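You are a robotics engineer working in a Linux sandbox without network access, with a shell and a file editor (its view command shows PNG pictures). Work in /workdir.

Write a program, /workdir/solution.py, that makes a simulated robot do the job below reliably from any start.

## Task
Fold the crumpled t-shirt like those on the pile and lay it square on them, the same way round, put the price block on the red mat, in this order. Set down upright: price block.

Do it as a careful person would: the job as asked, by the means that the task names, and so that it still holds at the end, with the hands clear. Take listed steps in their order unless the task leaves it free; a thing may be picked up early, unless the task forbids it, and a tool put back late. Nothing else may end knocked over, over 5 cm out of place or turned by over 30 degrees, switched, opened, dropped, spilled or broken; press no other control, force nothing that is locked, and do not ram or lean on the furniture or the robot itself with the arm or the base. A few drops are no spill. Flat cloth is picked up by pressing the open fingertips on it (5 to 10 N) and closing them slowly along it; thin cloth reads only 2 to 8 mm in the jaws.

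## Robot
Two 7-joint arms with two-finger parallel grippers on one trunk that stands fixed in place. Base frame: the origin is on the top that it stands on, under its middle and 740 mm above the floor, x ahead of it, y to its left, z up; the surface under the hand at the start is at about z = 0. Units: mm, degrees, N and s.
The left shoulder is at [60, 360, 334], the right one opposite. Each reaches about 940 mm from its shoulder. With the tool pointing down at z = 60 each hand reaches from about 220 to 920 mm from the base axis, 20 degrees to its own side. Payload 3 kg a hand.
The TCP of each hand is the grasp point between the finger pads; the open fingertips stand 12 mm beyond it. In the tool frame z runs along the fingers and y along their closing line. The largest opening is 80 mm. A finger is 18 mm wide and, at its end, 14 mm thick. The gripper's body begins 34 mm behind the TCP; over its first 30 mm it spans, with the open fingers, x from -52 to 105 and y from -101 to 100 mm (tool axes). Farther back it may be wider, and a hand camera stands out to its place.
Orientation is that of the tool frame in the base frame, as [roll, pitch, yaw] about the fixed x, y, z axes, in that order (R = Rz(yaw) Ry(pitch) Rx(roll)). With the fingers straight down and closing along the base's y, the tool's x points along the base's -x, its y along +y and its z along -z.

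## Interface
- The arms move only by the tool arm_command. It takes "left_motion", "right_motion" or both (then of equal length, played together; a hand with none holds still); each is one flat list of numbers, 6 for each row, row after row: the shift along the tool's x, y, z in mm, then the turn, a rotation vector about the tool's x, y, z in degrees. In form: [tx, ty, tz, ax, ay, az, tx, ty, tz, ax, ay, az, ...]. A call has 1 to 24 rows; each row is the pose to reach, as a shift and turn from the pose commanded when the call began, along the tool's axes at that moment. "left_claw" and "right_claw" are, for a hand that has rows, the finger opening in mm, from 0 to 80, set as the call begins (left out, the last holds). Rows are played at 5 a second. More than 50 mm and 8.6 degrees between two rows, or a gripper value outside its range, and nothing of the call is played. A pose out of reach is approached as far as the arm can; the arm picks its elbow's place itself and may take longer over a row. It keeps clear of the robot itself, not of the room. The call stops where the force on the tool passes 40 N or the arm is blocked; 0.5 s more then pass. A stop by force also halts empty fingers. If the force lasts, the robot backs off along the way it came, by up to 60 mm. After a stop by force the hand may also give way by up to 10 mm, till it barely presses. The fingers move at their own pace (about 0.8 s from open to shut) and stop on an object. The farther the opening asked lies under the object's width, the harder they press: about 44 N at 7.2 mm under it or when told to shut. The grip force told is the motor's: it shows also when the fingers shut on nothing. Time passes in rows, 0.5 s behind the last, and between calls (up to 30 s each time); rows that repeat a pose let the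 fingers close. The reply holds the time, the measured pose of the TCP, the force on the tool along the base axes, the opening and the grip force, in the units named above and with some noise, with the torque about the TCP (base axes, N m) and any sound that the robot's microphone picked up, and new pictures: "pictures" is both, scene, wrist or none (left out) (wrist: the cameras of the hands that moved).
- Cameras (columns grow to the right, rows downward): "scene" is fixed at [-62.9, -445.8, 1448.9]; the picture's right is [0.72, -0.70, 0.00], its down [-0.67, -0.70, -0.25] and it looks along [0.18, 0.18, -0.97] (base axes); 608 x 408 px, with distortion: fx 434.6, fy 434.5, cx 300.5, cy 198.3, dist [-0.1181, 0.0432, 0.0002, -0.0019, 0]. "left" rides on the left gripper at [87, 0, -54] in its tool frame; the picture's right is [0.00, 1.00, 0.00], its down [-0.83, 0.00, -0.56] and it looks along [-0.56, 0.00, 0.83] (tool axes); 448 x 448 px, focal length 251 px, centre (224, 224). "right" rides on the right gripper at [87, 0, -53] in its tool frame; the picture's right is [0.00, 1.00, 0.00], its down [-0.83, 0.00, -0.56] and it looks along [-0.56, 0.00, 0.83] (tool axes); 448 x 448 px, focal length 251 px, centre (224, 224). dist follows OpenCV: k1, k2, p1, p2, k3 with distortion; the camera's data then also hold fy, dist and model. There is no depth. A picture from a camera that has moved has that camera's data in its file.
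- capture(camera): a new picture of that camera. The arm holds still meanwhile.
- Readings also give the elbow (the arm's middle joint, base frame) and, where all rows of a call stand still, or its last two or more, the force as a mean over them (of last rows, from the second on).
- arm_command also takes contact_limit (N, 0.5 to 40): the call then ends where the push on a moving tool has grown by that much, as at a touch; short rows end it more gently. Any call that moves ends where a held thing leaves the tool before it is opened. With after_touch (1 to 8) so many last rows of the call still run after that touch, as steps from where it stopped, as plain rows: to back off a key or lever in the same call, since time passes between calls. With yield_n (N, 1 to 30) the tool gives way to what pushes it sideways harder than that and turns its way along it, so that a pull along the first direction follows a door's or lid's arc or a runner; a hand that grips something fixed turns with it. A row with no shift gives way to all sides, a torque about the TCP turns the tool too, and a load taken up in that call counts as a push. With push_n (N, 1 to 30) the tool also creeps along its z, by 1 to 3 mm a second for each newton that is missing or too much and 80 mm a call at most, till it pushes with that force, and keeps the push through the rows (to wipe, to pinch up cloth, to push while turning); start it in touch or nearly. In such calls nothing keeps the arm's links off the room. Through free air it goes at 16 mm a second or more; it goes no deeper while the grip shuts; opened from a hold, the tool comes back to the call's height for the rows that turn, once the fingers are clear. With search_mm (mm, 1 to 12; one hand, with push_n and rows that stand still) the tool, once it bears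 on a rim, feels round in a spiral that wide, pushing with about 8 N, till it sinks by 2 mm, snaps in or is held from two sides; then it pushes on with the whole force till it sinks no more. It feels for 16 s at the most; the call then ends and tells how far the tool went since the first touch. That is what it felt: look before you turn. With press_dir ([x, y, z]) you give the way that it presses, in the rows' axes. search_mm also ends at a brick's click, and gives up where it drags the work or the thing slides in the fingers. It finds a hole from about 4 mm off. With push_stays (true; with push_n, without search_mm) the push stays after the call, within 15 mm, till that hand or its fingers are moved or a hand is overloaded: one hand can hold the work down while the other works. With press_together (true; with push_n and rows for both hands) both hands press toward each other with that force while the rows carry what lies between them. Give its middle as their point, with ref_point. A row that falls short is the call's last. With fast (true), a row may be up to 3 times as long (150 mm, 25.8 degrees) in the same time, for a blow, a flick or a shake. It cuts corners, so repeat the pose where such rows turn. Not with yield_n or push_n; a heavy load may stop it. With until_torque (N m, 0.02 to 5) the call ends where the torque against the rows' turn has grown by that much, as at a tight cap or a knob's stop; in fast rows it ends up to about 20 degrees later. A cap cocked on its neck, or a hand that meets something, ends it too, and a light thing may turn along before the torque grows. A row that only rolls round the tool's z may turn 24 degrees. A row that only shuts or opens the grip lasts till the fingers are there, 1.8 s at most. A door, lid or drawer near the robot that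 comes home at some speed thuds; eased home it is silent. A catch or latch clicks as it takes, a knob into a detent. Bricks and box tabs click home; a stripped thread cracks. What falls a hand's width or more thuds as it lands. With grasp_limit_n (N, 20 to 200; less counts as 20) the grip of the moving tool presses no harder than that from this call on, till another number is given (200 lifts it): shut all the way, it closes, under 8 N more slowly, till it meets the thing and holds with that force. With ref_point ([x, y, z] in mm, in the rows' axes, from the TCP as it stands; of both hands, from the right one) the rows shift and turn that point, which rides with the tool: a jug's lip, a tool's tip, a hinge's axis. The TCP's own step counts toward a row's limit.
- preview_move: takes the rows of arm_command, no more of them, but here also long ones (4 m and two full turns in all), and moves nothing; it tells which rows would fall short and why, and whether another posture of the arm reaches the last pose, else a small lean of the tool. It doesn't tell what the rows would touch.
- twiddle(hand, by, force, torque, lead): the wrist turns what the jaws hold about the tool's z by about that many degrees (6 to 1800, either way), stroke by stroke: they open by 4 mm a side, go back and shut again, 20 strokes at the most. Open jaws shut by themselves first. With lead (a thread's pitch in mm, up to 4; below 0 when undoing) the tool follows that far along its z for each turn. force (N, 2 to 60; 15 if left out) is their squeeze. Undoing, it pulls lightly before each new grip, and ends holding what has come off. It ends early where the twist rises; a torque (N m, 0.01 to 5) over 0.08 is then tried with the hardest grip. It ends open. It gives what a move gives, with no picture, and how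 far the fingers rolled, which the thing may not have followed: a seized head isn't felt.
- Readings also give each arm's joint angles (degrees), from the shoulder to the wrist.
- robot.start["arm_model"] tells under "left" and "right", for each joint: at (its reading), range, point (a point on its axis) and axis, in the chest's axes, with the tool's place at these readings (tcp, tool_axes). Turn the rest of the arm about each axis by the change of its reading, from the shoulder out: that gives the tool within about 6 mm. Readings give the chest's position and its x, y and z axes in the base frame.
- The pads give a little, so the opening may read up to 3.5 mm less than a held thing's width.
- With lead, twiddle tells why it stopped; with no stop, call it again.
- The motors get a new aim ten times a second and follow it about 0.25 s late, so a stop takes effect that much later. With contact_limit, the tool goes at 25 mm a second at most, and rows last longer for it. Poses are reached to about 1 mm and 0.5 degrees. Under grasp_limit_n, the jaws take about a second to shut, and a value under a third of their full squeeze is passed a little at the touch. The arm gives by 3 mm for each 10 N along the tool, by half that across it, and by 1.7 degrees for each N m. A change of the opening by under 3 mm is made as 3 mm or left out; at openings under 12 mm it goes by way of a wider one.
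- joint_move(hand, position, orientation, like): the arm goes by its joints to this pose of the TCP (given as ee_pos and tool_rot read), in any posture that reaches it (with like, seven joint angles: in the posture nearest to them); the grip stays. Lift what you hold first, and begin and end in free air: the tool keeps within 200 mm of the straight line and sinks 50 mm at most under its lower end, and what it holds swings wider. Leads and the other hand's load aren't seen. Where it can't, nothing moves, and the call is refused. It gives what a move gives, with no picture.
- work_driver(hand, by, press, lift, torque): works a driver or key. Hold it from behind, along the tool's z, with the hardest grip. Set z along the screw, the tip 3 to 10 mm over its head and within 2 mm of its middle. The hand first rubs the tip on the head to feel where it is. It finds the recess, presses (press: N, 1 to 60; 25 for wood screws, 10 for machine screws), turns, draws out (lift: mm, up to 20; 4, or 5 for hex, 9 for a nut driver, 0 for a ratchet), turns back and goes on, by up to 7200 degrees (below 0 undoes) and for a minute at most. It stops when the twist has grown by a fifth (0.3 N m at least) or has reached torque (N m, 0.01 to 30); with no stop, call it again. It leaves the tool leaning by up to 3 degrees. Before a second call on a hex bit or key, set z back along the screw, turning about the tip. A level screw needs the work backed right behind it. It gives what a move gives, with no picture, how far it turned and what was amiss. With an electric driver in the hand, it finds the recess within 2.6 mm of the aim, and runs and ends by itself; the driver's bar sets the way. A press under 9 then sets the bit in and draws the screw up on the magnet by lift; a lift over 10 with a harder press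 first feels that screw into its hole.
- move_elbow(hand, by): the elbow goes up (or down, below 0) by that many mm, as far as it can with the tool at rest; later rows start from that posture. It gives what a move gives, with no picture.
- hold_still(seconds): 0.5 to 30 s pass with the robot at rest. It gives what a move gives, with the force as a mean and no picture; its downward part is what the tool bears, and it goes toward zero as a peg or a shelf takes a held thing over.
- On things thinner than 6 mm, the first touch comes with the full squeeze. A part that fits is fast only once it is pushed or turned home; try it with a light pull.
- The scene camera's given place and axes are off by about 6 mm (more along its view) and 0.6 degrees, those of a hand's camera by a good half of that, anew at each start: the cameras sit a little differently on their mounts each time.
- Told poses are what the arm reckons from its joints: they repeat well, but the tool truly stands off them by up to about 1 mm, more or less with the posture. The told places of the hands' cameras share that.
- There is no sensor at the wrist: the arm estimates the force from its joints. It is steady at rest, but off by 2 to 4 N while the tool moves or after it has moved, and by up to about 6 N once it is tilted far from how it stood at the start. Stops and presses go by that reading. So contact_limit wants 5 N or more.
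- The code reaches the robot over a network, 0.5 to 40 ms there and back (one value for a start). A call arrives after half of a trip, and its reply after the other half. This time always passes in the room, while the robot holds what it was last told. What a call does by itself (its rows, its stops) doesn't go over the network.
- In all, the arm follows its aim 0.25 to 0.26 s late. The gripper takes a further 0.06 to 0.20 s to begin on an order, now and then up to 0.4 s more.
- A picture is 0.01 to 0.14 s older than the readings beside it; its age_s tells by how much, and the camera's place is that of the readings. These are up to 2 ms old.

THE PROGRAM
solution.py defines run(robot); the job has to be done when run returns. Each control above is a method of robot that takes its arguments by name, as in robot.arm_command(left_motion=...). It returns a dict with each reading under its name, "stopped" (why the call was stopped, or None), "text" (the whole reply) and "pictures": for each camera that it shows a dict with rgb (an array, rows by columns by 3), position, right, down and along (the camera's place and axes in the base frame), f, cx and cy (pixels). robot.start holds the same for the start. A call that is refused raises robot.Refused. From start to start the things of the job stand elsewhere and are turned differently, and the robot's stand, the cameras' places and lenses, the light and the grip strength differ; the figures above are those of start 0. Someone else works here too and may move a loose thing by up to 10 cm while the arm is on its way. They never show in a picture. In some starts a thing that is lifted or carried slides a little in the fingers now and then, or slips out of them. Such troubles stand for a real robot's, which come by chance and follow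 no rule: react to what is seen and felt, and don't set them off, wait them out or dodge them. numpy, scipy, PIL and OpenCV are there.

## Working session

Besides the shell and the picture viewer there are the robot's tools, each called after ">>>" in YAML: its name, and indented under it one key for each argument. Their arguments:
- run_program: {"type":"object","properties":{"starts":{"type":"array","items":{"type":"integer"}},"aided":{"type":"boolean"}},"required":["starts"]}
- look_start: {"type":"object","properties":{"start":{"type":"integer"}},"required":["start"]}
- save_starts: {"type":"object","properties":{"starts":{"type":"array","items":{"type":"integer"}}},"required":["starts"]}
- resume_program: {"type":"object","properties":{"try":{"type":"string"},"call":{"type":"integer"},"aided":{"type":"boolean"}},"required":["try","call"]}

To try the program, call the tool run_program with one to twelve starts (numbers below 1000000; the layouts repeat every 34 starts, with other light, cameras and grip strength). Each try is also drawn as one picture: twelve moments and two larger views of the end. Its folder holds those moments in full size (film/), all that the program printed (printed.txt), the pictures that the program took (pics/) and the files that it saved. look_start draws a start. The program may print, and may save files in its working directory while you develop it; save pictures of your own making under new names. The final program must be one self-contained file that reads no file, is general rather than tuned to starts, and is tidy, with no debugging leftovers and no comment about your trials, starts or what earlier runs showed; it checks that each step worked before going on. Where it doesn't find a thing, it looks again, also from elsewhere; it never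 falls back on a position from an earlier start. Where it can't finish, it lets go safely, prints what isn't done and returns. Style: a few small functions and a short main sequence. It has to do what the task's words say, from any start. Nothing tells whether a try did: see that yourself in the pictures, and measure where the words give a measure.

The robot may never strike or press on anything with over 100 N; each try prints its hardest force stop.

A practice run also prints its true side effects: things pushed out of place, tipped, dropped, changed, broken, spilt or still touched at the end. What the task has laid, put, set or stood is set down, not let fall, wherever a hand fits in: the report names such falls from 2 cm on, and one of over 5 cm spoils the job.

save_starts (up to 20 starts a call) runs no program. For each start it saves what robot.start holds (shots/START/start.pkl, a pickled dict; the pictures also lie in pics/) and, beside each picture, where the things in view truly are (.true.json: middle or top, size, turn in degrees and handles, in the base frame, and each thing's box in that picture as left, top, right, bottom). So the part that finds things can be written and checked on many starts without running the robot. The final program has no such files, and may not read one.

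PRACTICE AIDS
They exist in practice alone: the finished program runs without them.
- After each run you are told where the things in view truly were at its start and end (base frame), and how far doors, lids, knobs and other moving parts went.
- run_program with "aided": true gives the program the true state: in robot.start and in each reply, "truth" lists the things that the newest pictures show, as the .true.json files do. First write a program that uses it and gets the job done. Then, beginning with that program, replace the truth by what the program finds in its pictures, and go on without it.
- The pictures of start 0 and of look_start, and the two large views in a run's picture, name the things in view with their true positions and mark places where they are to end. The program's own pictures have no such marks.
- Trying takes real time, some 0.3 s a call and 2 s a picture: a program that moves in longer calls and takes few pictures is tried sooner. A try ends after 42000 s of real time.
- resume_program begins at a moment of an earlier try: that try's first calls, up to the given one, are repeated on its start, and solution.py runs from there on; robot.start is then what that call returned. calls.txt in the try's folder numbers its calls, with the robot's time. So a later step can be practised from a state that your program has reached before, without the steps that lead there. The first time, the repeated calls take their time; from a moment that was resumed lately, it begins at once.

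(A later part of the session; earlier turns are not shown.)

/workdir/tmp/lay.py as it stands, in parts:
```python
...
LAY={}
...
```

```bash
cd /workdir; sed -n 1,300p dev/c_steps.py
```

```text
# ---------------------------------------------------------------- looking round

def nearer(place):
    return 'left' if place[1] > 0 else 'right'


def look(arms, centre, apart=150, z=400):
    """A picture from each hand of the table round `centre`."""
    arms.travel(leaned({h: np.r_[centre + [0, apart * SIDE[h]], z, -90 * SIDE[h], 0, 8 * SIDE[h]] for h in HANDS}))
    return arms.shots()


def overhead(arms, centre, z=290, sides=(-40, 40)):
    """Pictures from side by side, straight above `centre`, by the nearer hand."""
    hand = nearer(centre)
    out = heading(way(heading(centre - SHOULDER[hand])) + way(heading(centre - POLE)))
    pictures = []
    for side in sides:
        xy = Frame(centre, out).at(34, side)
        arms.travel(leaned({hand: np.r_[xy, z, wrist_turn(hand, xy, out), -16 * way(out)]}))
        pictures += arms.shots([hand])
    return pictures


def survey(arms, attempt=0):
    """A coarse plan of all the table. Each further attempt sees it from other places."""
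    ahead = (0, 70, -70)[attempt % 3]
    arms.travel({hand: rest(hand) + [ahead, 0, 0, 0, 0, 0] for hand in HANDS})
    return Plan(arms.shots() + look(arms, np.array([330 + ahead, 0]), 230, 450), (300, 0), (400, 920), cell=4, z=20)


class Folded(Frame):
    """A folded shirt: a frame at its middle that faces its collar, its length, width and the height of its top."""

    def __init__(self, plan, mask, top):
        frame, *size = box(plan.xy[mask])
        marks = plan.xy[mask & plan.printed()]
        if len(marks) * plan.cell ** 2 < 500:
            raise Failed('no print shows on the folded shirt')
        quarter = round(wrap(heading(frame.origin - marks.mean(axis=0)) - frame.angle) / 90)
        super().__init__(frame.origin, wrap(frame.angle + 90 * quarter))
        self.length, self.width = np.roll(size, quarter)
        self.top = top

    def gap(self, points):
        """How far the points are from the shirt."""
        return norm(np.maximum(abs(self.of(points)) - np.array([self.length, self.width]) / 2, 0), axis=-1)


def measure_folded(arms, centre, beside=None):
    """Measure the folded shirt near `centre`, from right above it. `beside` is a pile that is no part of it."""
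    def found(plan):
        return plan.nearest(plan.cloth() & (beside.gap(plan.xy) > 10 if beside else True), centre, 15000)

    for _ in range(3):
        pictures = overhead(arms, centre, 330)
        plan = Plan(pictures, centre, 230, z=40)
        top = np.median(plan.heights(110)[found(plan)])
        plan = Plan(pictures, centre, 230, z=top - 8)
        shirt = Folded(plan, found(plan), top)
        if norm(shirt.origin - centre) < 45:
            break
        centre = shirt.origin
    log('folded', show(shirt))
    return shirt


class Site:
    """The pile, the middle of the heap, the table's front edge, the floor to open the shirt out on and the bench to fold it at."""

    def __init__(self, arms):
        for attempt in range(3):
            plan = survey(arms, attempt)
            blobs = plan.blobs(plan.cloth(), 15000)
            if len(blobs) > 1:
                break
        else:
            raise Failed('the pile and the shirt are not both in sight')
        blobs.sort(key=lambda blob: -(blob & plan.printed()).sum() * (blob.sum() / np.prod(box(plan.xy[blob])[1:])) ** 4)
        self.front = front_edge(plan.pictures[2:])
        self.heap = plan.xy[max(blobs[1:], key=np.sum)].mean(axis=0)
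        self.pile = measure_folded(arms, plan.xy[blobs[0]].mean(axis=0))
        self.blocks = [plan.xy[blob].mean(axis=0) for blob in self.sighted(plan, WOOD, BLOCK)[:1]]
        self.bench = choose_bench(self.pile, self.front)
        self.floor = Frame((345, 1.3 * self.bench.origin[1]), self.bench.angle)
        log('site', self.front, self.heap.round(), show(self.bench), np.round(self.blocks).tolist(), {h: m.round(1).tolist() for h, m in arms.mounts.items()})

    def clash(self, frames, size, clear_of_pile=False):
        """How far cloth of this size, at these frames, would run into something or off the table."""
        rims = np.array([frame.origin + RIM * size @ frame.axes for frame in frames])
        gaps = [norm(rims - centre, axis=2) - radius for centre, radius in FEET + [(place, 40) for place in self.blocks]]
        gaps += [self.pile.gap(rims) - 10] * clear_of_pile
        over_edge = max(rims[..., 0].max() - min(self.front + 20, AHEAD - 15), self.front - TABLE[0] - rims[..., 0].min(),
                        abs(rims[..., 1]).max() - TABLE[1])
        return max(0, 12 - np.min(gaps)) + max(0, over_edge)

    def sighted(self, plan, colour, size):
        """The patches on the table that may be a thing of this colour and size, those nearest to the pile first."""
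        gap, area = self.pile.gap(plan.xy), size[0] * size[1]
        blobs = plan.blobs(plan.colour(*colour) & (gap > 12) & (plan.xy[..., 0] < self.front + 10), area / 4)
        return sorted((blob for blob in blobs if blob.sum() * plan.cell ** 2 < 4 * area), key=lambda blob: gap[blob].mean())


def outline(arms, site):
    """The points of the table that the shirt covers."""
    middle = site.bench.at(200)
    plan = Plan(look(arms, middle), middle, 380)
    return plan.xy[plan.nearest(plan.cloth() & (site.pile.gap(plan.xy) > 25), middle, 15000)]


# ---------------------------------------------------------------- handling cloth

def point(xy, z, closing, tilt=0):
    return np.r_[xy, z, closing, tilt]


def pressing(pose, width):
    """The pose at the height where the fingertips, `width` apart, press on cloth that lies on the table."""
    corners = rotation(pose).apply(list(product((-9, 9), (-14 - width / 2, 14 + width / 2), [TIP])))
    return np.r_[pose[:2], 1.8 - corners[:, 2].min(), pose[3:]]


def pinch(arms, station, width, shift=(0, 0)):
    """Press the open fingertips on the cloth and close them; the hands move by `shift` meanwhile."""
    low = {hand: pressing(pose, width) for hand, pose in station.items()}
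    arms.move([raised(low, by) for by in (50, 20, 5, 4, 3, 2, 1, 0)], 30, claw=width)
    for eased_by in (0, 3, 6):
        shut = {hand: pose + np.r_[shift, eased_by, 0, 0, 0] for hand, pose in low.items()}
        if arms.play(divided([arms.poses(low), shut], 12) + [shut] * 2, claw=0):
            break
    check_hold(arms, low)


def check_hold(arms, hands):
    if not all(map(arms.holds, hands)):
        raise Failed('it is not in the jaws')


def release(arms, hands, slack, wipe=()):
    """Loosen the jaws by `slack`, draw them along the stations `wipe` so that the cloth slides out, and take them away."""
    way_out = [arms.poses(hands), *wipe]
    clear = raised(way_out[-1], 25)
    arms.play(way_out[:1] * 3 + divided(way_out + [clear], 15), claw=[slack + 2 * arms.opening(hand) for hand in way_out[0]])
    arms.play([clear] * 2 + divided([clear, over(clear, 80)], 35), claw=80)


def lead(arms, tracks, width, step, slack, wipe=0):
    """Pinch the cloth at the tracks' first points, take it along them and let go before their last `wipe` points."""
    stations = arms.start_on(ways_along(tracks))
    held = len(stations) - wipe
    pinch(arms, stations[0], width, way(tracks[0][0][3]) * width / 2)
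    arms.move(stations[1:held], step)
    check_hold(arms, stations[0])
    release(arms, stations[0], slack, stations[held:])


def press_along(arms, ways):
    """Press the open fingertips on the cloth and slide it along the table."""
    stations = arms.start_on(ways)
    arms.move([raised(stations[0], 20), stations[0]], 30, claw=80)
    arms.play(stations[:1] * 8, push_n=10)
    low = arms.poses(stations[0])
    arms.move([{h: np.r_[pose[:2], low[h][2], pose[3:]] for h, pose in station.items()} for station in stations[1:]], 25, push_n=10)
    arms.move([raised(arms.poses(low), 30), over(arms.poses(low), 80)], 30)


def turn_over(start, end, inward, heights, apex):
    """A track that takes an edge from `start` over to `end`."""
    return [point(start + (end - start) * (1 - np.cos(np.pi * k)) / 2, np.interp(k, (0, 1), heights) + apex * np.sin(np.pi * k), inward)
            for k in np.linspace(0, 1, 7)[1:]]


def until(done, step, arms, site, points, *more):
    """Do a step on the shirt, look at it, and do the step again while its outline is not as it should be."""
    for _ in range(4):
        try:
            step(arms, site, points, *more)
        except Failed as failure:
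            log('FAILED', step.__name__, failure)
            arms.let_go()
        points = outline(arms, site)
        if done(site, points, *more):
            return points
        log('NOT DONE', step.__name__)
    raise Failed('the step "%s" does not come out right' % step.__name__.replace('_', ' '))


# ---------------------------------------------------------------- spreading the shirt

def choose_bench(pile, front):
    """The place to fold at, as a frame that stands at the hem's middle and faces the collar."""
    if abs(pile.origin[1]) < 350:
        return Frame((180, -225 * np.sign(pile.origin[1])), 0)
    if front > 610 and abs(wrap(pile.angle)) < 90:
        return Frame((595, 0), 180)
    return Frame((np.clip(front - 402, 58, 90), 0), 0)


def heap_lobes(arms, place):
    """The heap's middle and the tips of what sticks out of it, the large and flat ones first."""
    for _ in range(3):
        plan = Plan(overhead(arms, place), place, 230, z=10)
        heap = plan.nearest(plan.cloth(), place, 12000)
        place, last = plan.xy[heap].mean(axis=0), place
        if norm(place - last) < 45:
            break
    heights = plan.heights()
    lobes = sorted(plan.lobes(heap), key=lambda lobe: -lobe[0].sum() / (max(np.median(heights[lobe[0]]), 15) + 10))
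    log('lobes', place.round(), [(tip.round().tolist(), int(part.sum() * 4), float(np.median(heights[part]))) for part, tip in lobes])
    if len(lobes) < 2:
        raise Failed('no cuffs show on the heap')
    return place, lobes


def bring_heap(arms, site):
    """Slide the heap to the floor, its collar to the back of that frame. Returns where the left and right cuff then are."""
    heap, lobes = heap_lobes(arms, site.heap)
    collar, *cuffs = [tip for _, tip in sorted(lobes[:3], key=lambda lobe: -lobe[0].sum())]
    if len(cuffs) < 2:
        raise Failed('the cuffs do not both show')
    now = Frame(np.mean(cuffs, axis=0), heading(cuffs[0] - cuffs[1]) - 90)
    now = Frame(now.origin, now.angle + 180 * (now.of(collar)[0] > 0))
    goal = Frame(np.minimum(site.floor.origin, (site.front - 70, np.inf)), now.angle + wrap(site.floor.angle - now.angle))
    track = [point(heap, 30, now.angle), point(heap, 36, now.angle), point(goal.at(*now.of(heap)), 36, goal.angle)]
    stations = arms.start_on(ways_along([track]))
    arms.move(stations[:1], 30, claw=80)
    arms.jaws(stations[0], 0)
    check_hold(arms, stations[0])
    arms.move(stations[1:])
    release(arms, stations[0], 80)
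    site.heap = goal.at(*now.of(heap))
    return [goal.at(0, side * norm(cuffs[0] - cuffs[1]) / 2) for side in (1, -1)]


def open_out(arms, site, points, cuffs):
    """Hang the shirt by its cuffs, pull it wide and lay it down hem first."""
    floor = site.floor
    if np.ptp(floor.of(points)[:, 1]) < 330:
        tips = [tip for _, tip in heap_lobes(arms, points.mean(axis=0))[1]]
        left, right = (min(tips, key=lambda tip: norm(tip - cuff)) for cuff in cuffs)
    else:
        left, right = (points[np.argsort(-side * floor.of(points)[:, 1])[:60]].mean(axis=0) for side in (1, -1))
    if norm(left - right) < 140:
        raise Failed('the cuffs do not both show')
    angle = floor.angle + wrap(heading(left - right) - 90 - floor.angle)
    hang = [(-80, 420, 200), (-125, 330, 235), (-110, 305, 235), (-70, 265, 235), (-5, 187, 235), (60, 110, 225), (65, 60, 190)]
    tracks = [[point(cuff + 4 * side * way(angle + 90), z, angle) for z in (20, 150)]
              + [point(floor.at(s, side * t), z, floor.angle) for s, z, t in hang] for cuff, side in ((left, 1), (right, -1))]
    stations = arms.start_on(ways_along(tracks))

    def wider(station, by):
        return {hand: pose + [0, by * SIDE[hand], 0, 0, 0, 0] for hand, pose in station.items()}

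    pinch(arms, stations[0], 60)
    arms.move(stations[1:4])
    arms.play([wider(stations[3], by) for by in range(3, 19, 3)], contact_limit=5)
    check_hold(arms, HANDS)
    gained = arms.pose('left')[1] - stations[3]['left'][1]
    arms.move([wider(station, gained - 6) for station in stations[3:]])
    release(arms, HANDS, 54)


def hem_shows(site, points, *_):
    hem, width, fill = hem_frame(points, site.bench.angle, 80)
    log('hem', show(hem), round(width), round(fill, 3))
    return width > 1.5 * site.pile.width and fill > 0.85


def lay_flat(arms, site, points):
    """Hang the shirt by its hem and lay it down collar first, its hem at the bench's origin."""
    bench, (hem, width, _) = site.bench, hem_frame(points, site.bench.angle, 80)
    lay = [(470, 430), (435, 402), (330, 330), (210, 210), (150, 150), (90, 90), (45, 48), (25, 27)]
    tracks = []
    for t in (width / 2 - 18, 18 - width / 2):
        grip = edge(hem.of(points), 1, t, -1) + 27
        tracks.append([point(hem.at(s, t), z, hem.angle) for s, z in ((grip - 20, 20), (grip, 120), (grip, 250), (grip, 460))]
                      + [point(np.minimum(bench.at(s, t), (AHEAD - 100, np.inf)), z, bench.angle) for s, z in lay])
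    stations = arms.start_on(ways_along(tracks))
    pinch(arms, stations[0], 40, 20 * way(hem.angle))
    arms.move(stations[1:5])
    arms.move(stations[4:])
    check_hold(arms, HANDS)
    release(arms, HANDS, 30)


def lies_flat(site, points):
    hem, width, fill = hem_frame(points, site.bench.angle, 200)
    log('flat', show(hem), round(width), round(fill, 3), hem.of(points)[:, 0].max().round())
    laid_out = hem.of(points)[:, 0].max() > 1.8 * site.pile.length or points[:, 0].max() > site.front > hem.at(300)[0]
    return width > 1.6 * site.pile.width and fill > 0.95 and laid_out


def spread_shirt(arms, site):
    """Get from the heap to the shirt lying flat, face down, on the bench. Returns its outline."""
    cuffs = retried(arms, bring_heap, site)
    points = until(hem_shows, open_out, arms, site, np.array([site.heap]), cuffs)
    return until(lies_flat, lay_flat, arms, site, points)
```

```bash
cd /workdir; sed -n 300,580p dev/c_steps.py
```

```text
# ---------------------------------------------------------------- folding

def flap_grips(site, points, hem, side, line):
    """Where the hem and the sleeve on one side still reach out beyond the line t = `line`, as (s, t) of the edge."""
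    st = hem.of(points[points[:, 0] < site.front])
    sleeve = max(range(260, max(int(st[:, 0].max()) - 30, 262), 6), key=lambda s: side * edge(st, 0, s, side, 14) - 0.3 * abs(s - 320))
    return [(s, edge(st, 0, s, side)) for s in (max(42, 104 - hem.origin[0]), sleeve) if side * (edge(st, 0, s, side) - line) > 32]


def fold_side(arms, site, points, hem, side, line):
    """Fold one side of the shirt in, about the line t = `line` of the hem's frame."""
    inward, tracks = hem.angle - 90 * side, []
    for s, t in flap_grips(site, points, hem, side, line):
        grip = t - 24 * side
        start, end = hem.at(s, grip), hem.at(s, 2 * line - grip + 12 * side)
        log('  grip', s, round(grip), round(line))
        tracks.append([point(hem.at(s, grip + 18 * side), 21, inward)]
                      + turn_over(start, end, inward, (18, 28), 0.75 * abs(grip - line)))
    lead(arms, tracks, 36, 30, slack=24)


def side_is_in(*args):
    return not flap_grips(*args)


def folding_place(site, strip):
    """The nearest place for the strip where all of it is on the table and there is room for the hands at both its ends."""
    def cost(place):
        grips = place.origin + [[-175, 75], [-175, -75], [155, 75], [155, -75]] @ place.axes
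        return (cramp(grips, 215) + 3 * site.clash([place], STRIP, True) + 0.1 * norm(place.origin - strip.origin)
                + 0.3 * abs(place.angle - strip.angle - 5 * np.sign(site.pile.origin[1])))

    places = [Frame(strip.origin + shift, strip.angle + turn)
              for shift in product(range(-90, 61, 15), range(-100, 101, 25)) for turn in range(-90, 91, 6)]
    best = min(places, key=cost)
    log('place', show(strip), round(cost(strip)), show(best), round(cost(best)))
    return best if cost(best) < cost(strip) - 30 else strip


def line_up(arms, site, points):
    """Slide the strip, by both hands, to where it can be folded in half."""
    hem = hem_frame(points, site.bench.angle, 280)[0]
    strip = Frame(hem.at(STRIP[0] / 2), hem.angle)
    place = folding_place(site, strip)
    if place is not strip:
        frames = route(strip, place, (strip.origin + place.origin) / 2 + [30, 0])
        spots = max(195 - strip.origin[0], -150), min(site.front - 35 - strip.origin[0], 125)
        press_along(arms, [way for closing in (0, 90) for way in ways_along(
            [[point(f.at(s), 20, f.angle + closing) for f in frames] for s in spots], len(frames))])
    site.bench = Frame(place.at(-STRIP[0] / 2), place.angle)


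def fold_half(arms, site, points):
    """Fold the collar end over, so that the shoulders come to lie on the hem."""
    hem, width, fill = hem_frame(points, site.bench.angle, 300)
    st, inward, tracks = hem.of(points), hem.angle + 180, []
    left, right = (edge(st, 0, st[:, 0].max() - 56, side) for side in (1, -1))
    for half in max((left - right) / 2 - 15, 72) * np.array([1, -1]):
        t = (left + right) / 2 + half
        top = edge(st, 1, t, 1)
        flap = max(38, hem.at(top, t)[0] + 26 - site.front)
        start, end = hem.at(top - flap, t), hem.at(flap + 6, 1.04 * half)
        log('strip', show(hem), round(width), round(fill, 3), st[:, 0].max().round(), round(top), round(flap), round(t))
        tracks.append([point(start - 25 * way(inward), 21, inward, 3), point(start, 24, inward)]
                      + turn_over(start, end, inward, (24, 34), 135) + [point(end + (flap - 6) * way(inward), 42, inward, 22)])
    lead(arms, tracks, 50, 35, slack=12, wipe=1)


def is_halved(site, points):
    return box(points)[1] < 1.3 * site.pile.length


def fold_shirt(arms, site, points):
    """Fold both sides of the flat shirt in, the one toward the pile first, and then fold it in half. Returns its middle."""
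    hem, width, _ = hem_frame(points, site.bench.angle, 200)
    side, half = np.sign(hem.of(site.pile.origin)[1]), site.pile.width / 2 - 7
    points = until(side_is_in, fold_side, arms, site, points, hem, side, side * half)
    hem, width, _ = hem_frame(points, site.bench.angle, 200)
    points = until(side_is_in, fold_side, arms, site, points, hem, -side, side * (width / 2 - 7 - 2 * half))
    bench = site.bench
    line_up(arms, site, points)
    if norm(bench.origin - site.bench.origin) > 40:
        points = outline(arms, site)
    return until(is_halved, fold_half, arms, site, points).mean(axis=0)


# ---------------------------------------------------------------- stacking

def sliding(packet, stage):
    """The shirt's frames on its way to `stage`; where it passes an arm's foot, it keeps well ahead of it."""
    bend = (packet.origin + stage.origin) / 2
    if abs(stage.origin[1] - packet.origin[1]) > 150:
        bend[0] = max(packet.origin[0], stage.origin[0], 300)
    return route(packet, stage, bend)


def staging(site, packet, far_side=False):
    """Where to lay the folded shirt, turned like the pile, for one straight pull onto it; and how ill that goes.

    The pull is best by a corner of the fold, and fair by a side. The open collar end must not lead.
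    """
    pile, size, options = site.pile, np.array([packet.length, packet.width]), []
    for pull in np.arange(-177.5, 180, 5):
        stage = Frame(pile.at(*-way(pull) * ((size / abs(way(pull))).min() + 105)), pile.angle)
        faults = site.clash(route(stage, pile)[:-1], size) + (0 if far_side else site.clash(sliding(packet, stage), size, True))
        cost = 3 * faults + np.interp(abs(pull), (0, 70, 90, 145, 180), (300, 45, 25, 0, 20))
        options.append((cost + cramp([pile.at(*rim_grip(packet, pull))], 180), stage, (pull, round(faults))))
    best = min(options, key=lambda option: option[0])
    log('stage', far_side, show(best[1]), round(best[0]), best[2])
    return best[:2]


def crossing(site, packet, goal):
    """How to tow the folded shirt over the pile to `goal`: the frames at both ends, the bend between them and the leading side."""
    size, across, options = np.array([packet.length, packet.width]), site.pile.origin[1], []
    for ahead, bulge, pull in product(range(260, 380, 15), range(260, 460, 20), (145, -145)):
        start, bend = np.array([ahead, 0.25 * across]), np.array([bulge, 0.8 * across])
        start, end = Frame(start, heading(bend - start) - pull), Frame(goal.origin, heading(goal.origin - bend) - pull)
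        turns = abs(wrap(start.angle - packet.angle)) + abs(wrap(end.angle - goal.angle)) + abs(wrap(end.angle - start.angle))
        options.append((3 * site.clash(route(start, end, bend, 14), size) + 0.3 * turns, start, end, bend, pull))
    best = min(options, key=lambda option: option[0])
    log('cross', round(best[0]), show(best[1]), show(best[2]), *best[3:])
    return best[1:]


def slide(arms, packet, stage):
    """Press the open fingertips on the leading part of the folded shirt and slide it along the table."""
    frames = sliding(packet, stage)
    ahead = np.clip(packet.of(stage.origin) / 4, -45, 45)
    ways = [ways_along([[point(f.at(*ahead * share), packet.top - 1, f.angle + closing) for f in frames]], len(frames))
            for closing, share in ((0, (0.5, 1.2)), (90, (1, 0.5)))]
    press_along(arms, ways[0] + ways[1])


def slide_to(arms, site, packet, stage):
    """Slide the folded shirt until it lies at `stage`, and return it as it then lies."""
    for _ in range(3):
        if abs(wrap(packet.angle - stage.angle)) < 7 and norm(packet.origin - stage.origin) < 25:
            break
        slide(arms, packet, stage)
        packet = measure_folded(arms, stage.origin, site.pile)
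    return packet


def rim_grip(packet, pull, inside=32):
    """The place near the folded shirt's rim by which a pull in this direction does not turn it; its sleeves make the collar end heavy."""
    heavy, half = np.array([12, 0]), np.array([packet.length, packet.width]) / 2
    return heavy + way(pull) * ((half - inside - heavy * np.sign(way(pull))) / abs(way(pull))).min()


def tow(arms, pile, packet, goal, pull, bend=None):
    """Pinch the folded shirt's rim on the side `pull`, lift that and tow the shirt to `goal`, over the pile or onto it."""
    grip, out = rim_grip(packet, pull), way(pull)
    width = min(norm(rim_grip(packet, pull, 0) - grip) + 18, 80)

    def at(frame, z, beyond=0, tilt=0):
        return point(frame.at(*grip + beyond * out), z, frame.angle + pull + 180, tilt)

    log('draw', round(wrap(pull)), grip.round(), round(width))
    track, top = [at(packet, 22, width / 2, 8), at(packet, 40), at(packet, pile.top + 70, 25)], pile.top
    for frame in route(packet, goal, bend, round(norm(goal.origin - packet.origin) / 85) + 1)[1:-1]:
        if pile.gap(frame.at(*grip)) > 30 and norm(frame.origin - goal.origin) < norm(pile.origin - goal.origin):
            top = 0
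        track.append(at(frame, top + 78))
    track += [at(goal, top + 62, -18), at(goal, top + 52, 5), at(goal, top + 35, 19), at(goal, top + 37, 39)]
    lead(arms, [track], width, 30, slack=18, wipe=1)


def stack(arms, site, place):
    """Line the folded shirt up beside the pile and tow it up onto it, from the far side if the near one has no room."""
    pile = site.pile = measure_folded(arms, site.pile.origin)
    packet = measure_folded(arms, place, pile)
    (cost, stage), (far_cost, far_stage) = (staging(site, packet, far_side) for far_side in (False, True))
    if cost > far_cost + CROSS:
        stage = far_stage
        start, end, bend, pull = crossing(site, packet, stage)
        tow(arms, pile, slide_to(arms, site, packet, start), end, pull, bend)
        packet = measure_folded(arms, end.origin, pile)
    packet = slide_to(arms, site, packet, stage)
    tow(arms, pile, packet, pile, heading(pile.origin - packet.origin) - pile.angle)


def check_stack(arms, site):
    pile, whole = site.pile, measure_folded(arms, site.pile.origin)
    if whole.top < pile.top + 10 or whole.length > pile.length + 35 or whole.width > pile.width + 35:
        raise Failed('the shirt does not lie square on the pile')


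# ---------------------------------------------------------------- the block

def find(arms, site, colour, size, place=None):
    """A frame along the thing of this colour and size, seen from right above. It is first looked for at `place`."""
    for attempt in range(4):
        places = [place]
        if place is None or attempt:
            plan = survey(arms, attempt)
            places = [plan.xy[blob].mean(axis=0) for blob in site.sighted(plan, colour, size)[:2]]
        for place in places:
            for _ in range(3):
                plan = Plan(overhead(arms, place, 240, sides=[0]), place, 170, cell=1, z=size[2])
                found = [box(plan.xy[blob]) for blob in site.sighted(plan, colour, size)]
                log('  find', size, place.round(), [(show(f), round(a), round(b)) for f, a, b in found])
                if not found:
                    break
                frame, length, width = min(found, key=lambda one: norm(np.subtract(one[1:], size[:2])))
                if norm(frame.origin - place) < 25 and abs(np.subtract((length, width), size[:2])).max() < 14:
                    return frame
                place = frame.origin
    raise Failed('the %s is not in sight' % ('block' if size == BLOCK else 'mat'))


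def body_gap(poses, pile):
    """How far the gripper's body stays from the pile with the folded shirt on it."""
    corners = np.array([(x, y, -34) for x in (-45, 0, 45) for y in (-101, -50, 0, 50, 101)] + [(105, y, -34) for y in (-25, 25)])
    places = poses[:, None, :3] + corners @ rotation(poses).as_matrix().transpose(0, 2, 1)
    return np.hypot(pile.gap(places[..., :2]), np.maximum(places[..., 2] - pile.top - 25, 0)).min()


def block_ways(site, block, mat):
    """Ways to take the block and set it on the mat, the easiest first. The hand leans alike all along, so it stays upright."""
    hand, options = nearer(mat.origin), []
    for quarter, lean, turn, shift in product(range(4), (0, 12, 22, 30, 38, 46), range(0, 360, 15), (-14, 0, 14)):
        take, put = (np.r_[xy, z, wrist_turn(hand, xy, yaw)] for xy, z, yaw in (
            (block.origin, 25, block.angle + 90 * quarter), (mat.at(shift), 25 + MAT[2], mat.angle + turn)))
        carry = np.vstack([take, np.linspace(take, put, 7) + [0, 0, 16, 0], put])
        poses = np.c_[carry, -lean * way(carry[:, 3]).T]
        cost = (3 * strain({hand: poses}) + 5 * max(0, 22 - body_gap(poses, site.pile)) + 0.015 * lean ** 2
                + 25 * (quarter % 2) + 0.4 * abs(shift) + 0.08 * abs(put[3] - take[3]) + 40 * abs(way(turn + 90 * quarter)[1]))
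        options.append((cost, poses, (quarter, lean, turn, shift)))
    options.sort(key=lambda option: option[0])
    log('block ways', [(round(o[0]), o[2]) for o in options[:3]])
    return [(cost, [{hand: pose} for pose in (backed(poses[0], 80), *poses, backed(poses[-1], 60))]) for cost, poses, _ in options[:12:3]]


def backed(pose, by):
    """The pose drawn back along the fingers."""
    return pose - np.r_[rotation(pose).apply([0, 0, by]), 0, 0, 0]


def move_block(arms, site):
    """Take the block, carry it just above the table, set it down on the mat and see that it stands there."""
    mat, block = find(arms, site, RED, MAT), find(arms, site, WOOD, BLOCK, *site.blocks)
    hover, take, *carry, put, away = arms.start_on(block_ways(site, block, mat))
    hand, = take
    arms.move([hover], claw=80)
    plan = Plan(arms.shots([hand]), block.origin, 70, cell=1, z=BLOCK[2] * 0.7)
    seen = plan.xy[plan.nearest(plan.colour(*WOOD), block.origin, 900)].mean(axis=0)
    log('hover', block.of(seen).round())
    if norm(seen - block.origin) > 16:
        raise Failed('the block has been moved')
    arms.move([take], 20, contact_limit=15)
    arms.jaws([hand], 0, grasp_limit_n=30)
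    if arms.opening(hand) < BLOCK[1] - 8:
        raise Failed('the block is not in the jaws')
    arms.move(carry, 25)
    arms.play(divided([carry[-1], put], 4) + [put], contact_limit=20)
    arms.jaws([hand], 80)
    arms.move([away, over(put, 130)], 30)
    offset = mat.of(find(arms, site, WOOD, BLOCK, mat.origin).origin)
    log('on mat', offset.round())
    if abs(offset[0]) > 26 or abs(offset[1]) > 18:
        raise Failed('the block does not stand on the mat')


def retried(arms, step, *args):
    """Do a step; where it fails, let go and begin it anew."""
    for last in (False, False, False, True):
        try:
            return step(arms, *args)
        except Failed as failure:
            log('FAILED', step.__name__, failure)
            if last:
                raise
            arms.let_go()
```

```bash
cd /workdir; cat tmp/fin.py; cat tmp/lg.sh; cat tmp/flat.py; ls runs | tail -12; python3 tmp/fin.py 045; nproc
```

```text
# fin.py RUN : the packet before the pull and the stack after it, with the true pile drawn in
exec(open('tmp/t1.py').read().split("if __name__")[0]); exec(open('tmp/lay.py').read().split("if __name__")[0])
import re
ims=[]
for d in [d for r in sys.argv[1:] for d in sorted(glob.glob(f'runs/{r}*'))]:
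    L=open(d+'/log.txt').read().split('\n'); fs=sorted(f for f in glob.glob(d+'/pics/*.png') if '/000_' not in f); k=0; pile=None; drawn=False; last=None; neck=None
    for l in L:
        if re.match(r'\d+ shot',l):
            k+=1
            if '[([' in l: neck=eval(l[l.index('[(['):])[0]
        m=re.match(r'folded \[ *(-?\d+)\. +(-?\d+)\.\] (-?[\d.]+) (\d+)x(\d+) top (\d+)',l)
        if l.startswith('truepile'): pile=Frame(eval(l[8:])[:2],eval(l[8:])[2])
        if l.startswith('draw'):
            drawn=l; show_=[(last,20,None)] if last else []
        if m:
            v=list(map(float,m.groups())); last=(k,v)
            if pile is None:
                p=LAY[int(d.split('start')[1])%34].get('pile',v[:3]); pile=Frame(p[:2],p[2])
            if drawn:
                for (kk,v),z,pl_ in show_+[(last,52,pile)]:
                    P=[load(f) for f in fs[kk-2:kk]]; pl=Plan(P,np.array(v[:2]),165,cell=1.05,z=z); im=show(pl); txt='%s %dx%d'%(d[5:].replace('_start',' '),v[3],v[4])
                    if pl_:
                        for e,c in ((0,(0,0,255)),(25,(255,0,0))): cv2.polylines(im,[np.int32([px(pl,pile.at(a*(114+e),b*(94+e))) for a,b in ((1,1),(1,-1),(-1,-1),(-1,1))])],True,c,1)
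                        txt=drawn[:9]+(' neck %s hem %s'%(pile.of(np.array(neck[1][:2])).round().astype(int),pile.of(np.mean(neck[0][:2],0)[:2]).round().astype(int)) if neck else '')
                    cv2.putText(im,txt,(4,14),0,.45,(255,255,255),1); ims.append(im)
                show_=[]
sheet(ims,1920)
#!/bin/sh
# lg.sh run start... : the short log, up to the second failure
r=$1; shift
for s in "$@"; do echo "== $s"; grep -E -v '^[0-9]+ (shot|joi [0-9] [lr] t=[0-9.]+ real=[0-9]+  l|arm [0-9]+ [a-z_,]* ?t=[0-9.]+ real=[0-9]+  l)|force changed|^front|  find|^hover|^  ways|^lobes' /workdir/runs/${r}_start$s/log.txt | sed -E 's/  */ /g;s/ real=[0-9]*//;s/\{.left.*//;s/ hand would fall short://;s/ hand out of reach, approached as far as the arm can:/ SHORT/g;s/ \(1 is at the shoulder\)//g;s/the arm would meet/meets/g;s/another posture.*//;s/it found no way there; nothing moved/noway/' | awk -v n=${N:-1} '{print} /^NOT DONE/{k++; if(k>=n) exit}' | cut -c1-${W:-170}; done
# flat.py TAG K run... : the look before each log line that starts with TAG (regex)
exec(open('tmp/t1.py').read().split("if __name__")[0])
import re
ims=[]; K=float(sys.argv[2]); most=int(sys.argv[3])
for d in [d for r in sys.argv[4:] for d in sorted(glob.glob(f'runs/{r}*'))]:
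    fs=sorted(f for f in glob.glob(d+'/pics/*.png') if '/000_' not in f); L=open(d+'/log.txt').read().split('\n')
    k=len(fs)-sum(bool(re.match(r'\d+ shot',l)) for l in L); done=set()
    for l in L:
        if re.match(r'\d+ shot',l): k+=1
        elif re.match(sys.argv[1],l) and k not in done and len(done)<most:
            done.add(k); a,b=fs[k-2:k]; P=[load(a),load(b)]; two=a[-8:]!=b[-8:]
            c=np.mean([p['position'][:2] for p in P],0)
            if not two: c=c+35*way(heading(P[0]['down']))
            half=290 if two else 175
            pl=Plan(P,c,half,cell=half/150/K,z=4 if two else 30); im=show(pl)
            for x in range(-300,800,100):
                for y in range(-900,1100,100): cv2.circle(im,px(pl,(x,y)),1,(0,0,255),-1)
            cv2.putText(im,'%s %s %s'%(d[5:8],d[14:],l.strip()[:5]),(4,14),0,.45,(255,255,255),1); ims.append(im)
sheet(ims,1920)
043_start9
044_start1
045_start12
045_start19
045_start2
045_start24
045_start27
045_start33
045_start5
045_start6
045_start7
045_start9
2
```

View /workdir/tmp/v.jpg

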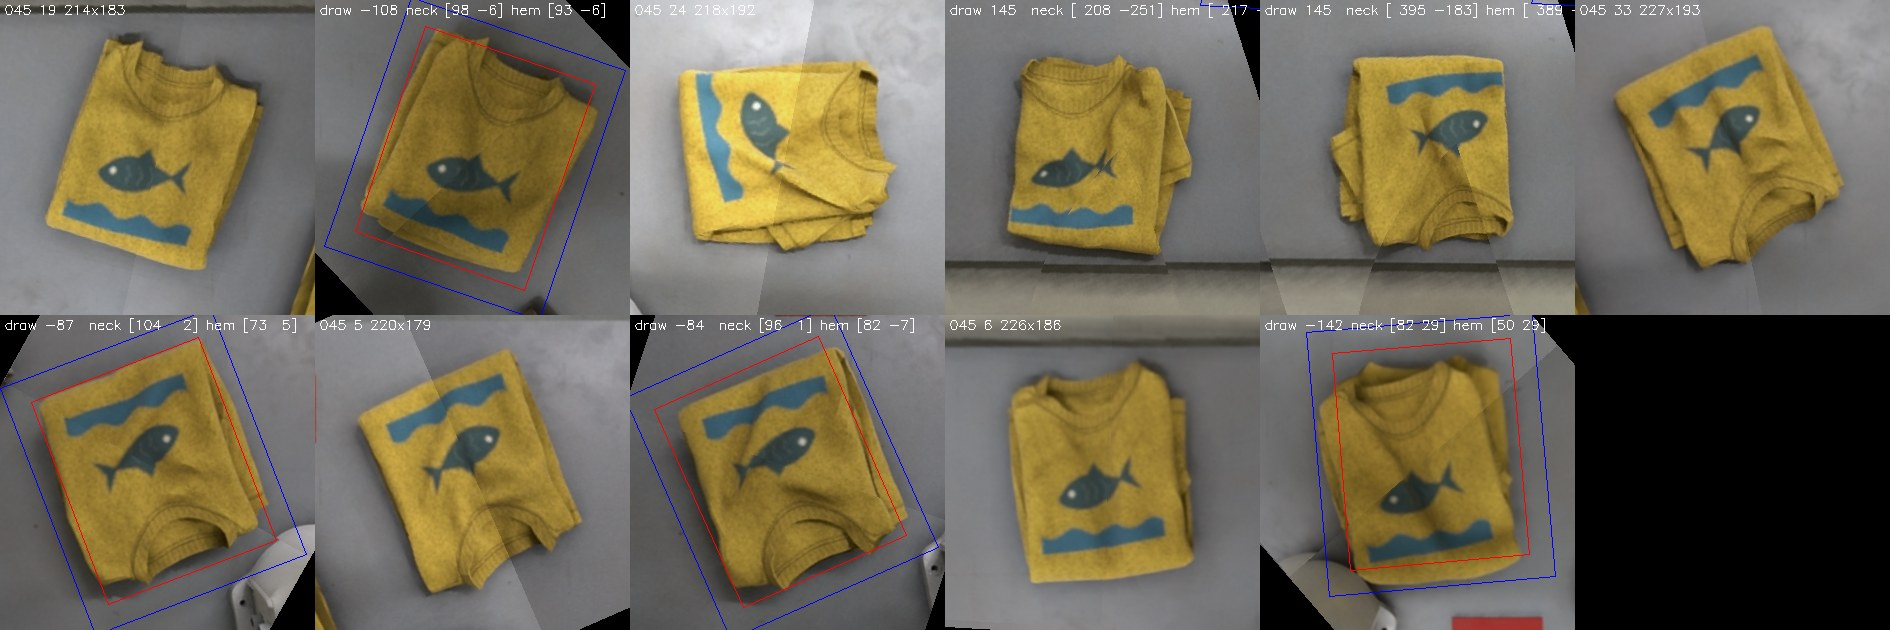

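```bash
cd /workdir; for s in 7 2 24 6; do echo == $s; grep -n -E '^(folded|stage|cross|draw|  ways|FAILED|truepile|site)|preview|REFUSED|STOP' runs/045_start$s/log.txt | tail -16 | cut -c1-220; done
```

```text
== 7
54:  ways [(('l', (-90, 90)), 97, 33), (('l', (-90, -90)), 144, 74), (('l', (90, 90)), 146, 74)]
70:  ways [(('r', (-90, -90)), 52, 6), (('r', (-90, 90)), 52, 4), (('r', (90, 90)), 53, 4)]
86:  ways [(('l', (90, -90)), 55, 5), (('l', (90, 90)), 56, 7), (('l', (-90, -90)), 56, 4)]
101:  ways [(('l', (90, 90)), 106, 33), (('l', (-90, 90)), 107, 37), (('r', (90, -90)), 111, 32)]
102:  ways [(('r', (-90, 90)), 39, 3), (('r', (90, 90)), 39, 3), (('r', (-90, -90)), 39, 3)]
116:  ways [(('l', (90, -90)), 82, 22), (('l', (90, 90)), 85, 18), (('r', (90, -90)), 91, 19)]
134:folded [146. 566.] 162.3 225x184 top 34
140:folded [ 242. -128.] -112.2 219x187 top 27
141:stage False [147. 867.] 162.3 100 (np.float64(107.5), 22)
142:stage True [-72. 879.] 162.3 1 (np.float64(142.5), 0)
143:cross 54 [350. 141.] 233.2 [-72. 879.] 280.4 [360.         452.67626953] -145
144:  ways [(('l', (90,)), 10, 0), (('l', (-90,)), 10, 0), (('r', (90,)), 23, 8)]
145:  ways [(('l', (-90,)), 10, 0), (('r', (90,)), 11, 3), (('r', (-90,)), 11, 3)]
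156:folded [353. 142.] -126.9 218x187 top 24
157:draw -145 [-76. -61.] 59
158:  ways [(('l', (-90,)), 106, 70), (('r', (90,)), 326, 283), (('l', (90,)), 487, 443)]
== 2
54:  ways [(('l', (-90, 90)), 94, 33), (('l', (90, 90)), 147, 75), (('l', (-90, -90)), 164, 87)]
70:  ways [(('r', (90, 90)), 48, 3), (('r', (-90, 90)), 48, 4), (('r', (-90, -90)), 49, 5)]
85:  ways [(('l', (90, -90)), 54, 5), (('l', (90, 90)), 54, 8), (('l', (-90, -90)), 56, 4)]
100:  ways [(('l', (90, 90)), 109, 35), (('l', (-90, 90)), 110, 39), (('r', (90, -90)), 114, 34)]
101:  ways [(('r', (-90, 90)), 39, 3), (('r', (90, 90)), 40, 4), (('r', (-90, -90)), 40, 4)]
115:  ways [(('l', (90, -90)), 79, 21), (('l', (90, 90)), 82, 18), (('l', (-90, -90)), 84, 26)]
133:folded [ 59. 571.] 167.6 226x185 top 34
139:folded [ 249. -120.] -111.0 211x185 top 27
140:stage False [109. 857.] 167.6 115 (np.float64(92.5), 22)
141:stage True [-120.  879.] 167.6 41 (np.float64(132.5), 0)
142:cross 58 [350. 143.] 229.5 [-120.  879.] 284.8 [380.         456.56601563] -145
143:  ways [(('l', (90,)), 10, 0), (('l', (-90,)), 10, 0), (('r', (90,)), 17, 6)]
144:  ways [(('r', (90,)), 8, 1), (('r', (-90,)), 8, 1), (('l', (-90,)), 10, 0)]
155:folded [350. 144.] -130.9 211x184 top 26
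156:draw -145 [-74. -60.] 57
157:  ways [(('l', (-90,)), 105, 70), (('r', (90,)), 345, 299), (('l', (90,)), 497, 456)]
== 24
144:stage False [ 65. 850.] 178.5 106 (np.float64(107.5), 24)
145:stage True [-147.  795.] 178.5 1 (np.float64(142.5), 0)
146:cross 84 [260. 139.] -85.5 [-147.  795.] 4.1 [440.         443.89199219] 145
147:  ways [(('r', (90,)), 17, 5), (('r', (-90,)), 17, 5), (('l', (-90,)), 32, 9)]
148:  ways [(('r', (90,)), 8, 1), (('r', (-90,)), 25, 7), (('l', (-90,)), 33, 9)]
159:folded [260. 137.] -85.7 218x192 top 26
160:draw 145 [-77.  62.] 57
161:  ways [(('l', (90,)), 100, 52), (('l', (-90,)), 141, 90), (('r', (-90,)), 170, 121)]
167:141 arm 7  t=308.2 real=1797 STOP row 6 (left hand): force passed its limit at 42 N (the readings are fr l(-255 868 37) F2 o32.1 j65,-53,110,1 r(330 -640 480) F-1 o79.9 j-37,3,135,-9
168:142 arm 5  t=309.2 real=1808 STOP row 3 (left hand): force passed its limit at 40 N (the readings are fr l(-256 872 52) F1 o63.1 j64,-55,110,0 r(330 -640 480) F-1 o79.9 j-37,3,135,-9
173:folded [-146.  782.] -5.2 226x206 top 16
174:  ways [(('l', (90,)), 33, 14), (('r', (-90,)), 157, 106), (('r', (90,)), 288, 230)]
175:  ways [(('l', (90,)), 16, 3), (('r', (90,)), 137, 106), (('l', (-90,)), 266, 222)]
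186:folded [-148.  799.] -176.6 225x207 top 14
187:draw 142 [-80.  72.] 59
188:  ways [(('r', (-90,)), 394, 341), (('l', (-90,)), 651, 593), (('r', (90,)), 841, 779)]
== 6
25:  ways [(('l', (90,)), 9, 0), (('r', (-90,)), 15, 3), (('l', (-90,)), 70, 31)]
39:  ways [(('r', (-90, 90)), 58, 17), (('r', (-90, -90)), 79, 24), (('r', (90, 90)), 146, 79)]
54:  ways [(('r', (-90, 90)), 36, 6), (('r', (90, 90)), 103, 47), (('r', (-90, -90)), 107, 47)]
70:  ways [(('r', (-90, 90)), 27, 1), (('r', (90, 90)), 27, 1), (('r', (-90, -90)), 27, 1)]
85:  ways [(('l', (90, -90)), 27, 1), (('l', (-90, -90)), 27, 1), (('l', (90, 90)), 28, 1)]
101:  ways [(('r', (90, -90)), 64, 24), (('r', (90, 90)), 153, 74), (('r', (-90, -90)), 155, 79)]
118:folded [ 242. -488.] 4.4 222x187 top 38
123:folded [506.  -5.] 3.2 231x180 top 27
124:stage False [ 537. -223.] 4.4 1 (np.float64(-142.5), 0)
125:stage True [ 537. -223.] 4.4 1 (np.float64(-142.5), 0)
126:  ways [(('r', (90,)), 11, 0), (('l', (-90,)), 20, 2), (('r', (-90,)), 43, 10)]
127:  ways [(('r', (90,)), 11, 0), (('r', (-90,)), 11, 0), (('l', (90,)), 14, 1)]
137:folded [ 535. -217.] 4.3 226x186 top 26
138:draw -142 [-65. -61.] 70
139:  ways [(('r', (90,)), 35, 7), (('r', (-90,)), 35, 7), (('l', (-90,)), 119, 76)]
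150:folded [ 229. -479.] 6.0 232x195 top 64
```

```bash
cd /workdir; cat tmp/lay.py | head -30; python3 - <<'E'
exec(open('tmp/t1.py').read().split("if __name__")[0]); exec(open('tmp/lay.py').read().split("if __name__")[0])
for k in (2,7,17,20,24,28,31,5,21,27,32,33,9,10,12,23,25):
    print(k,{a:np.round(b).astype(int).tolist() for a,b in LAY[k].items()})
E
grep -E '^draw' runs/*/log.txt | cut -c6-70; cat tmp/k9.py
```

```text
import json,glob,pickle,numpy as np,re
LAY={}
for n in range(34):
    T={}
    for f in glob.glob(f'shots/{n}/pics/*.true.json'):
        for t in json.load(open(f))['things']:
            k=t['name']+(str(int(t['centre'][2])) if 'folded' in t['name'] else ''); T[k]=t
    L={}
    t=T.get('folded yellow t-shirt31') or T.get('folded yellow t-shirt32')
    if t: L['pile']=(*t['centre'][:2],(t['yaw']+90+180)%360-180)
    t=T.get('price block')
    if t: L['block']=(*t['centre'][:2],t['yaw'])
    t=T.get('red mat')
    if t: L['mat']=(*t['top'][:2],t['yaw'])
    t=T.get('yellow t-shirt')
    if t: L['heap']=tuple(t['centre'][:2])
    for f in sorted(glob.glob(f'runs/0[23][0-9]_start{n}/log.txt')):
        s=open(f).read(); m=re.search(r'folded \[ *(-?\d+)\. +(-?\d+)\.\] (-?[\d.]+)',s); b=re.search(r'site (\d+).*\[\[(-?\d+)\.0, (-?\d+)',s)
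        if m and b:
            L.setdefault('pile',tuple(map(float,m.groups()))); L.setdefault('block',(float(b.group(2)),float(b.group(3)),0)); L['front']=int(b.group(1))
    L['kind']='C' if n in (9,10,12,23,25) else 'B' if n in (2,5,7,17,20,21,24,27,28,31,32,33) else 'A'
    L.setdefault('front',{'A':680,'C':520,'B':{21:520,33:520,27:419,20:373}.get(n,470)}[L['kind']])
    LAY[n]=L
if __name__=='__main__':
    for n,L in sorted(LAY.items(),key=lambda x:x[1]['kind']): print(n,L['kind'],L['front'],*['%s %s'%(k,tuple(int(x) for x in L[k])) if k in L else '-' for k in ('pile','block','mat','heap')])
032_start1/log.txt:draw -176 271 79 60
033_start1/log.txt:draw -147 337 101 52
034_start1/log.txt:draw 17 323 89 47
035_start1/log.txt:draw -95 315 67 50
036_start1/log.txt:draw -15 309 52 80
038_start1/log.txt:draw 37 347 78 69
039_start1/log.txt:draw -135 372 86 63
039_start4/log.txt:draw -138 369 90 66
042_start6/log.txt:draw -136 374 90 64
043_start2/log.txt:draw 15 293 66 51
043_start5/log.txt:draw -78 275 71 51
045_start19/log.txt:draw -108 [ -7. -59.] 52
045_start2/log.txt:draw -145 [-74. -60.] 57
045_start24/log.txt:draw 145 [-77.  62.] 57
045_start24/log.txt:draw 142 [-80.  72.] 59
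045_start33/log.txt:draw -87 [ 15. -65.] 50
045_start5/log.txt:draw -84 [ 18. -57.] 50
045_start6/log.txt:draw -142 [-65. -61.] 70
045_start7/log.txt:draw -145 [-76. -61.] 59
# the whole chain's planning on drawn outlines
exec(open('dev/a_geo.py').read()); exec(open('dev/b_see.py').read()); exec(open('dev/c_steps.py').read()); exec(open('tmp/lay.py').read().split("if __name__")[0])
import sys,time
CROSS=60
show=lambda f:'%s %.0f'%(f.origin.round().astype(int).tolist(),f.angle)
out=[]
def log(*a): out.append(' '.join(map(str,a if a[0]!='  ways' else ['e/w',*a[1][0][1:]])))
def lead(arms,tracks,*a,**k): ways_along(tracks)
def press_along(arms,ways): pass
class Stop(Exception): pass
class FA:
    def start_on(s,ways): raise Stop()
def pts(f,poly,front):
    m=np.zeros((300,300),np.uint8); cv2.fillPoly(m,[np.int32([(t/2+150,s/2+20) for s,t in poly])],1); i,j=np.nonzero(m)
    P=f.origin+np.c_[(i-20)*2,(j-150)*2]@f.axes; return P[P[:,0]<front+12]
def sidep(open_): return [(0,161),(265,161),(270,205),(365,190),(425,65),(437,50)] if open_ else [(0,92),(412,92),(425,65),(437,50)]
poly=lambda l,r: sidep(l)+[(s,-t) for s,t in sidep(r)[::-1]]
def fold(o,a,l=222,w=186):
    P=Folded.__new__(Folded); Frame.__init__(P,o,a); P.length,P.width,P.top=l,w,33; return P
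def slide_to(arms,site,packet,stage): slide(arms,packet,stage); return fold(stage.origin,stage.angle)
steps=sys.argv[1]
for n in map(int,sys.argv[2:]):
    L=LAY[n]; site=Site.__new__(Site); p=L.get('pile') or {10:(255,130,170),23:(215,140,160),25:(190,140,-170),11:(300,-520,0),26:(300,-520,0)}[n]
    P=site.pile=fold(p[:2],p[2],225); site.blocks=[np.array(L['block'][:2])]; F=site.front=L['front']
    b=site.bench=choose_bench(P,F); site.floor=Frame((345,1.3*b.origin[1]),b.angle); side=int(np.sign(b.of(P.origin)[1]))
    def go(name,f,*a):
        out.clear()
        if name[0] in steps or name=='line':
            try: f(FA(),*a)
            except Stop: pass
            if name[0] in steps: print(n,name,' | '.join(out).replace('np.float64','').replace('  ',' ')[:420])
    heap_lobes=lambda a,p:(0,[(0,site.floor.at(0,t)) for t in (108,-108)])
    go('open',open_out,site,np.array([site.floor.origin]),[site.floor.at(0,t) for t in (108,-108)])
    go('flat',lay_flat,site,pts(Frame(site.floor.at(-105),b.angle),[(0,160),(150,160),(150,240),(230,240),(230,-240),(150,-240),(150,-160),(0,-160)],F))
    go('side1',fold_side,site,pts(b,poly(1,1),F),b,side,side*86)
    go('side2',fold_side,site,pts(b,poly(side<0,side>0),F),b,-side,-side*86)
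    go('line',line_up,site,pts(b,poly(0,0),F)); b=site.bench
    go('half',fold_half,site,pts(b,poly(0,0),F))
    state=[P,fold(b.at(100),b.angle+180)]
    def measure_folded(arms,c,beside=None):
        if state: return state.pop(0)
        return fold(c,last_goal[0].angle)
    last_goal=[]; _tow=globals().get('_tow',tow)
    def tow(arms,pile,packet,goal,*a): last_goal[:]=[goal]; _tow(arms,pile,packet,goal,*a)
    go('tow',stack,site,0)Traceback (most recent call last):
  File "<stdin>", line 3, in <module>
    return _wrapfunc(a, 'round', decimals=decimals, out=out)
    return _wrapit(obj, method, *args, **kwds)
    result = getattr(arr, method)(*args, **kwds)
TypeError: ufunc 'rint' not supported for the input types, and the inputs could not be safely coerced to any supported types according to the casting rule ''safe''
```

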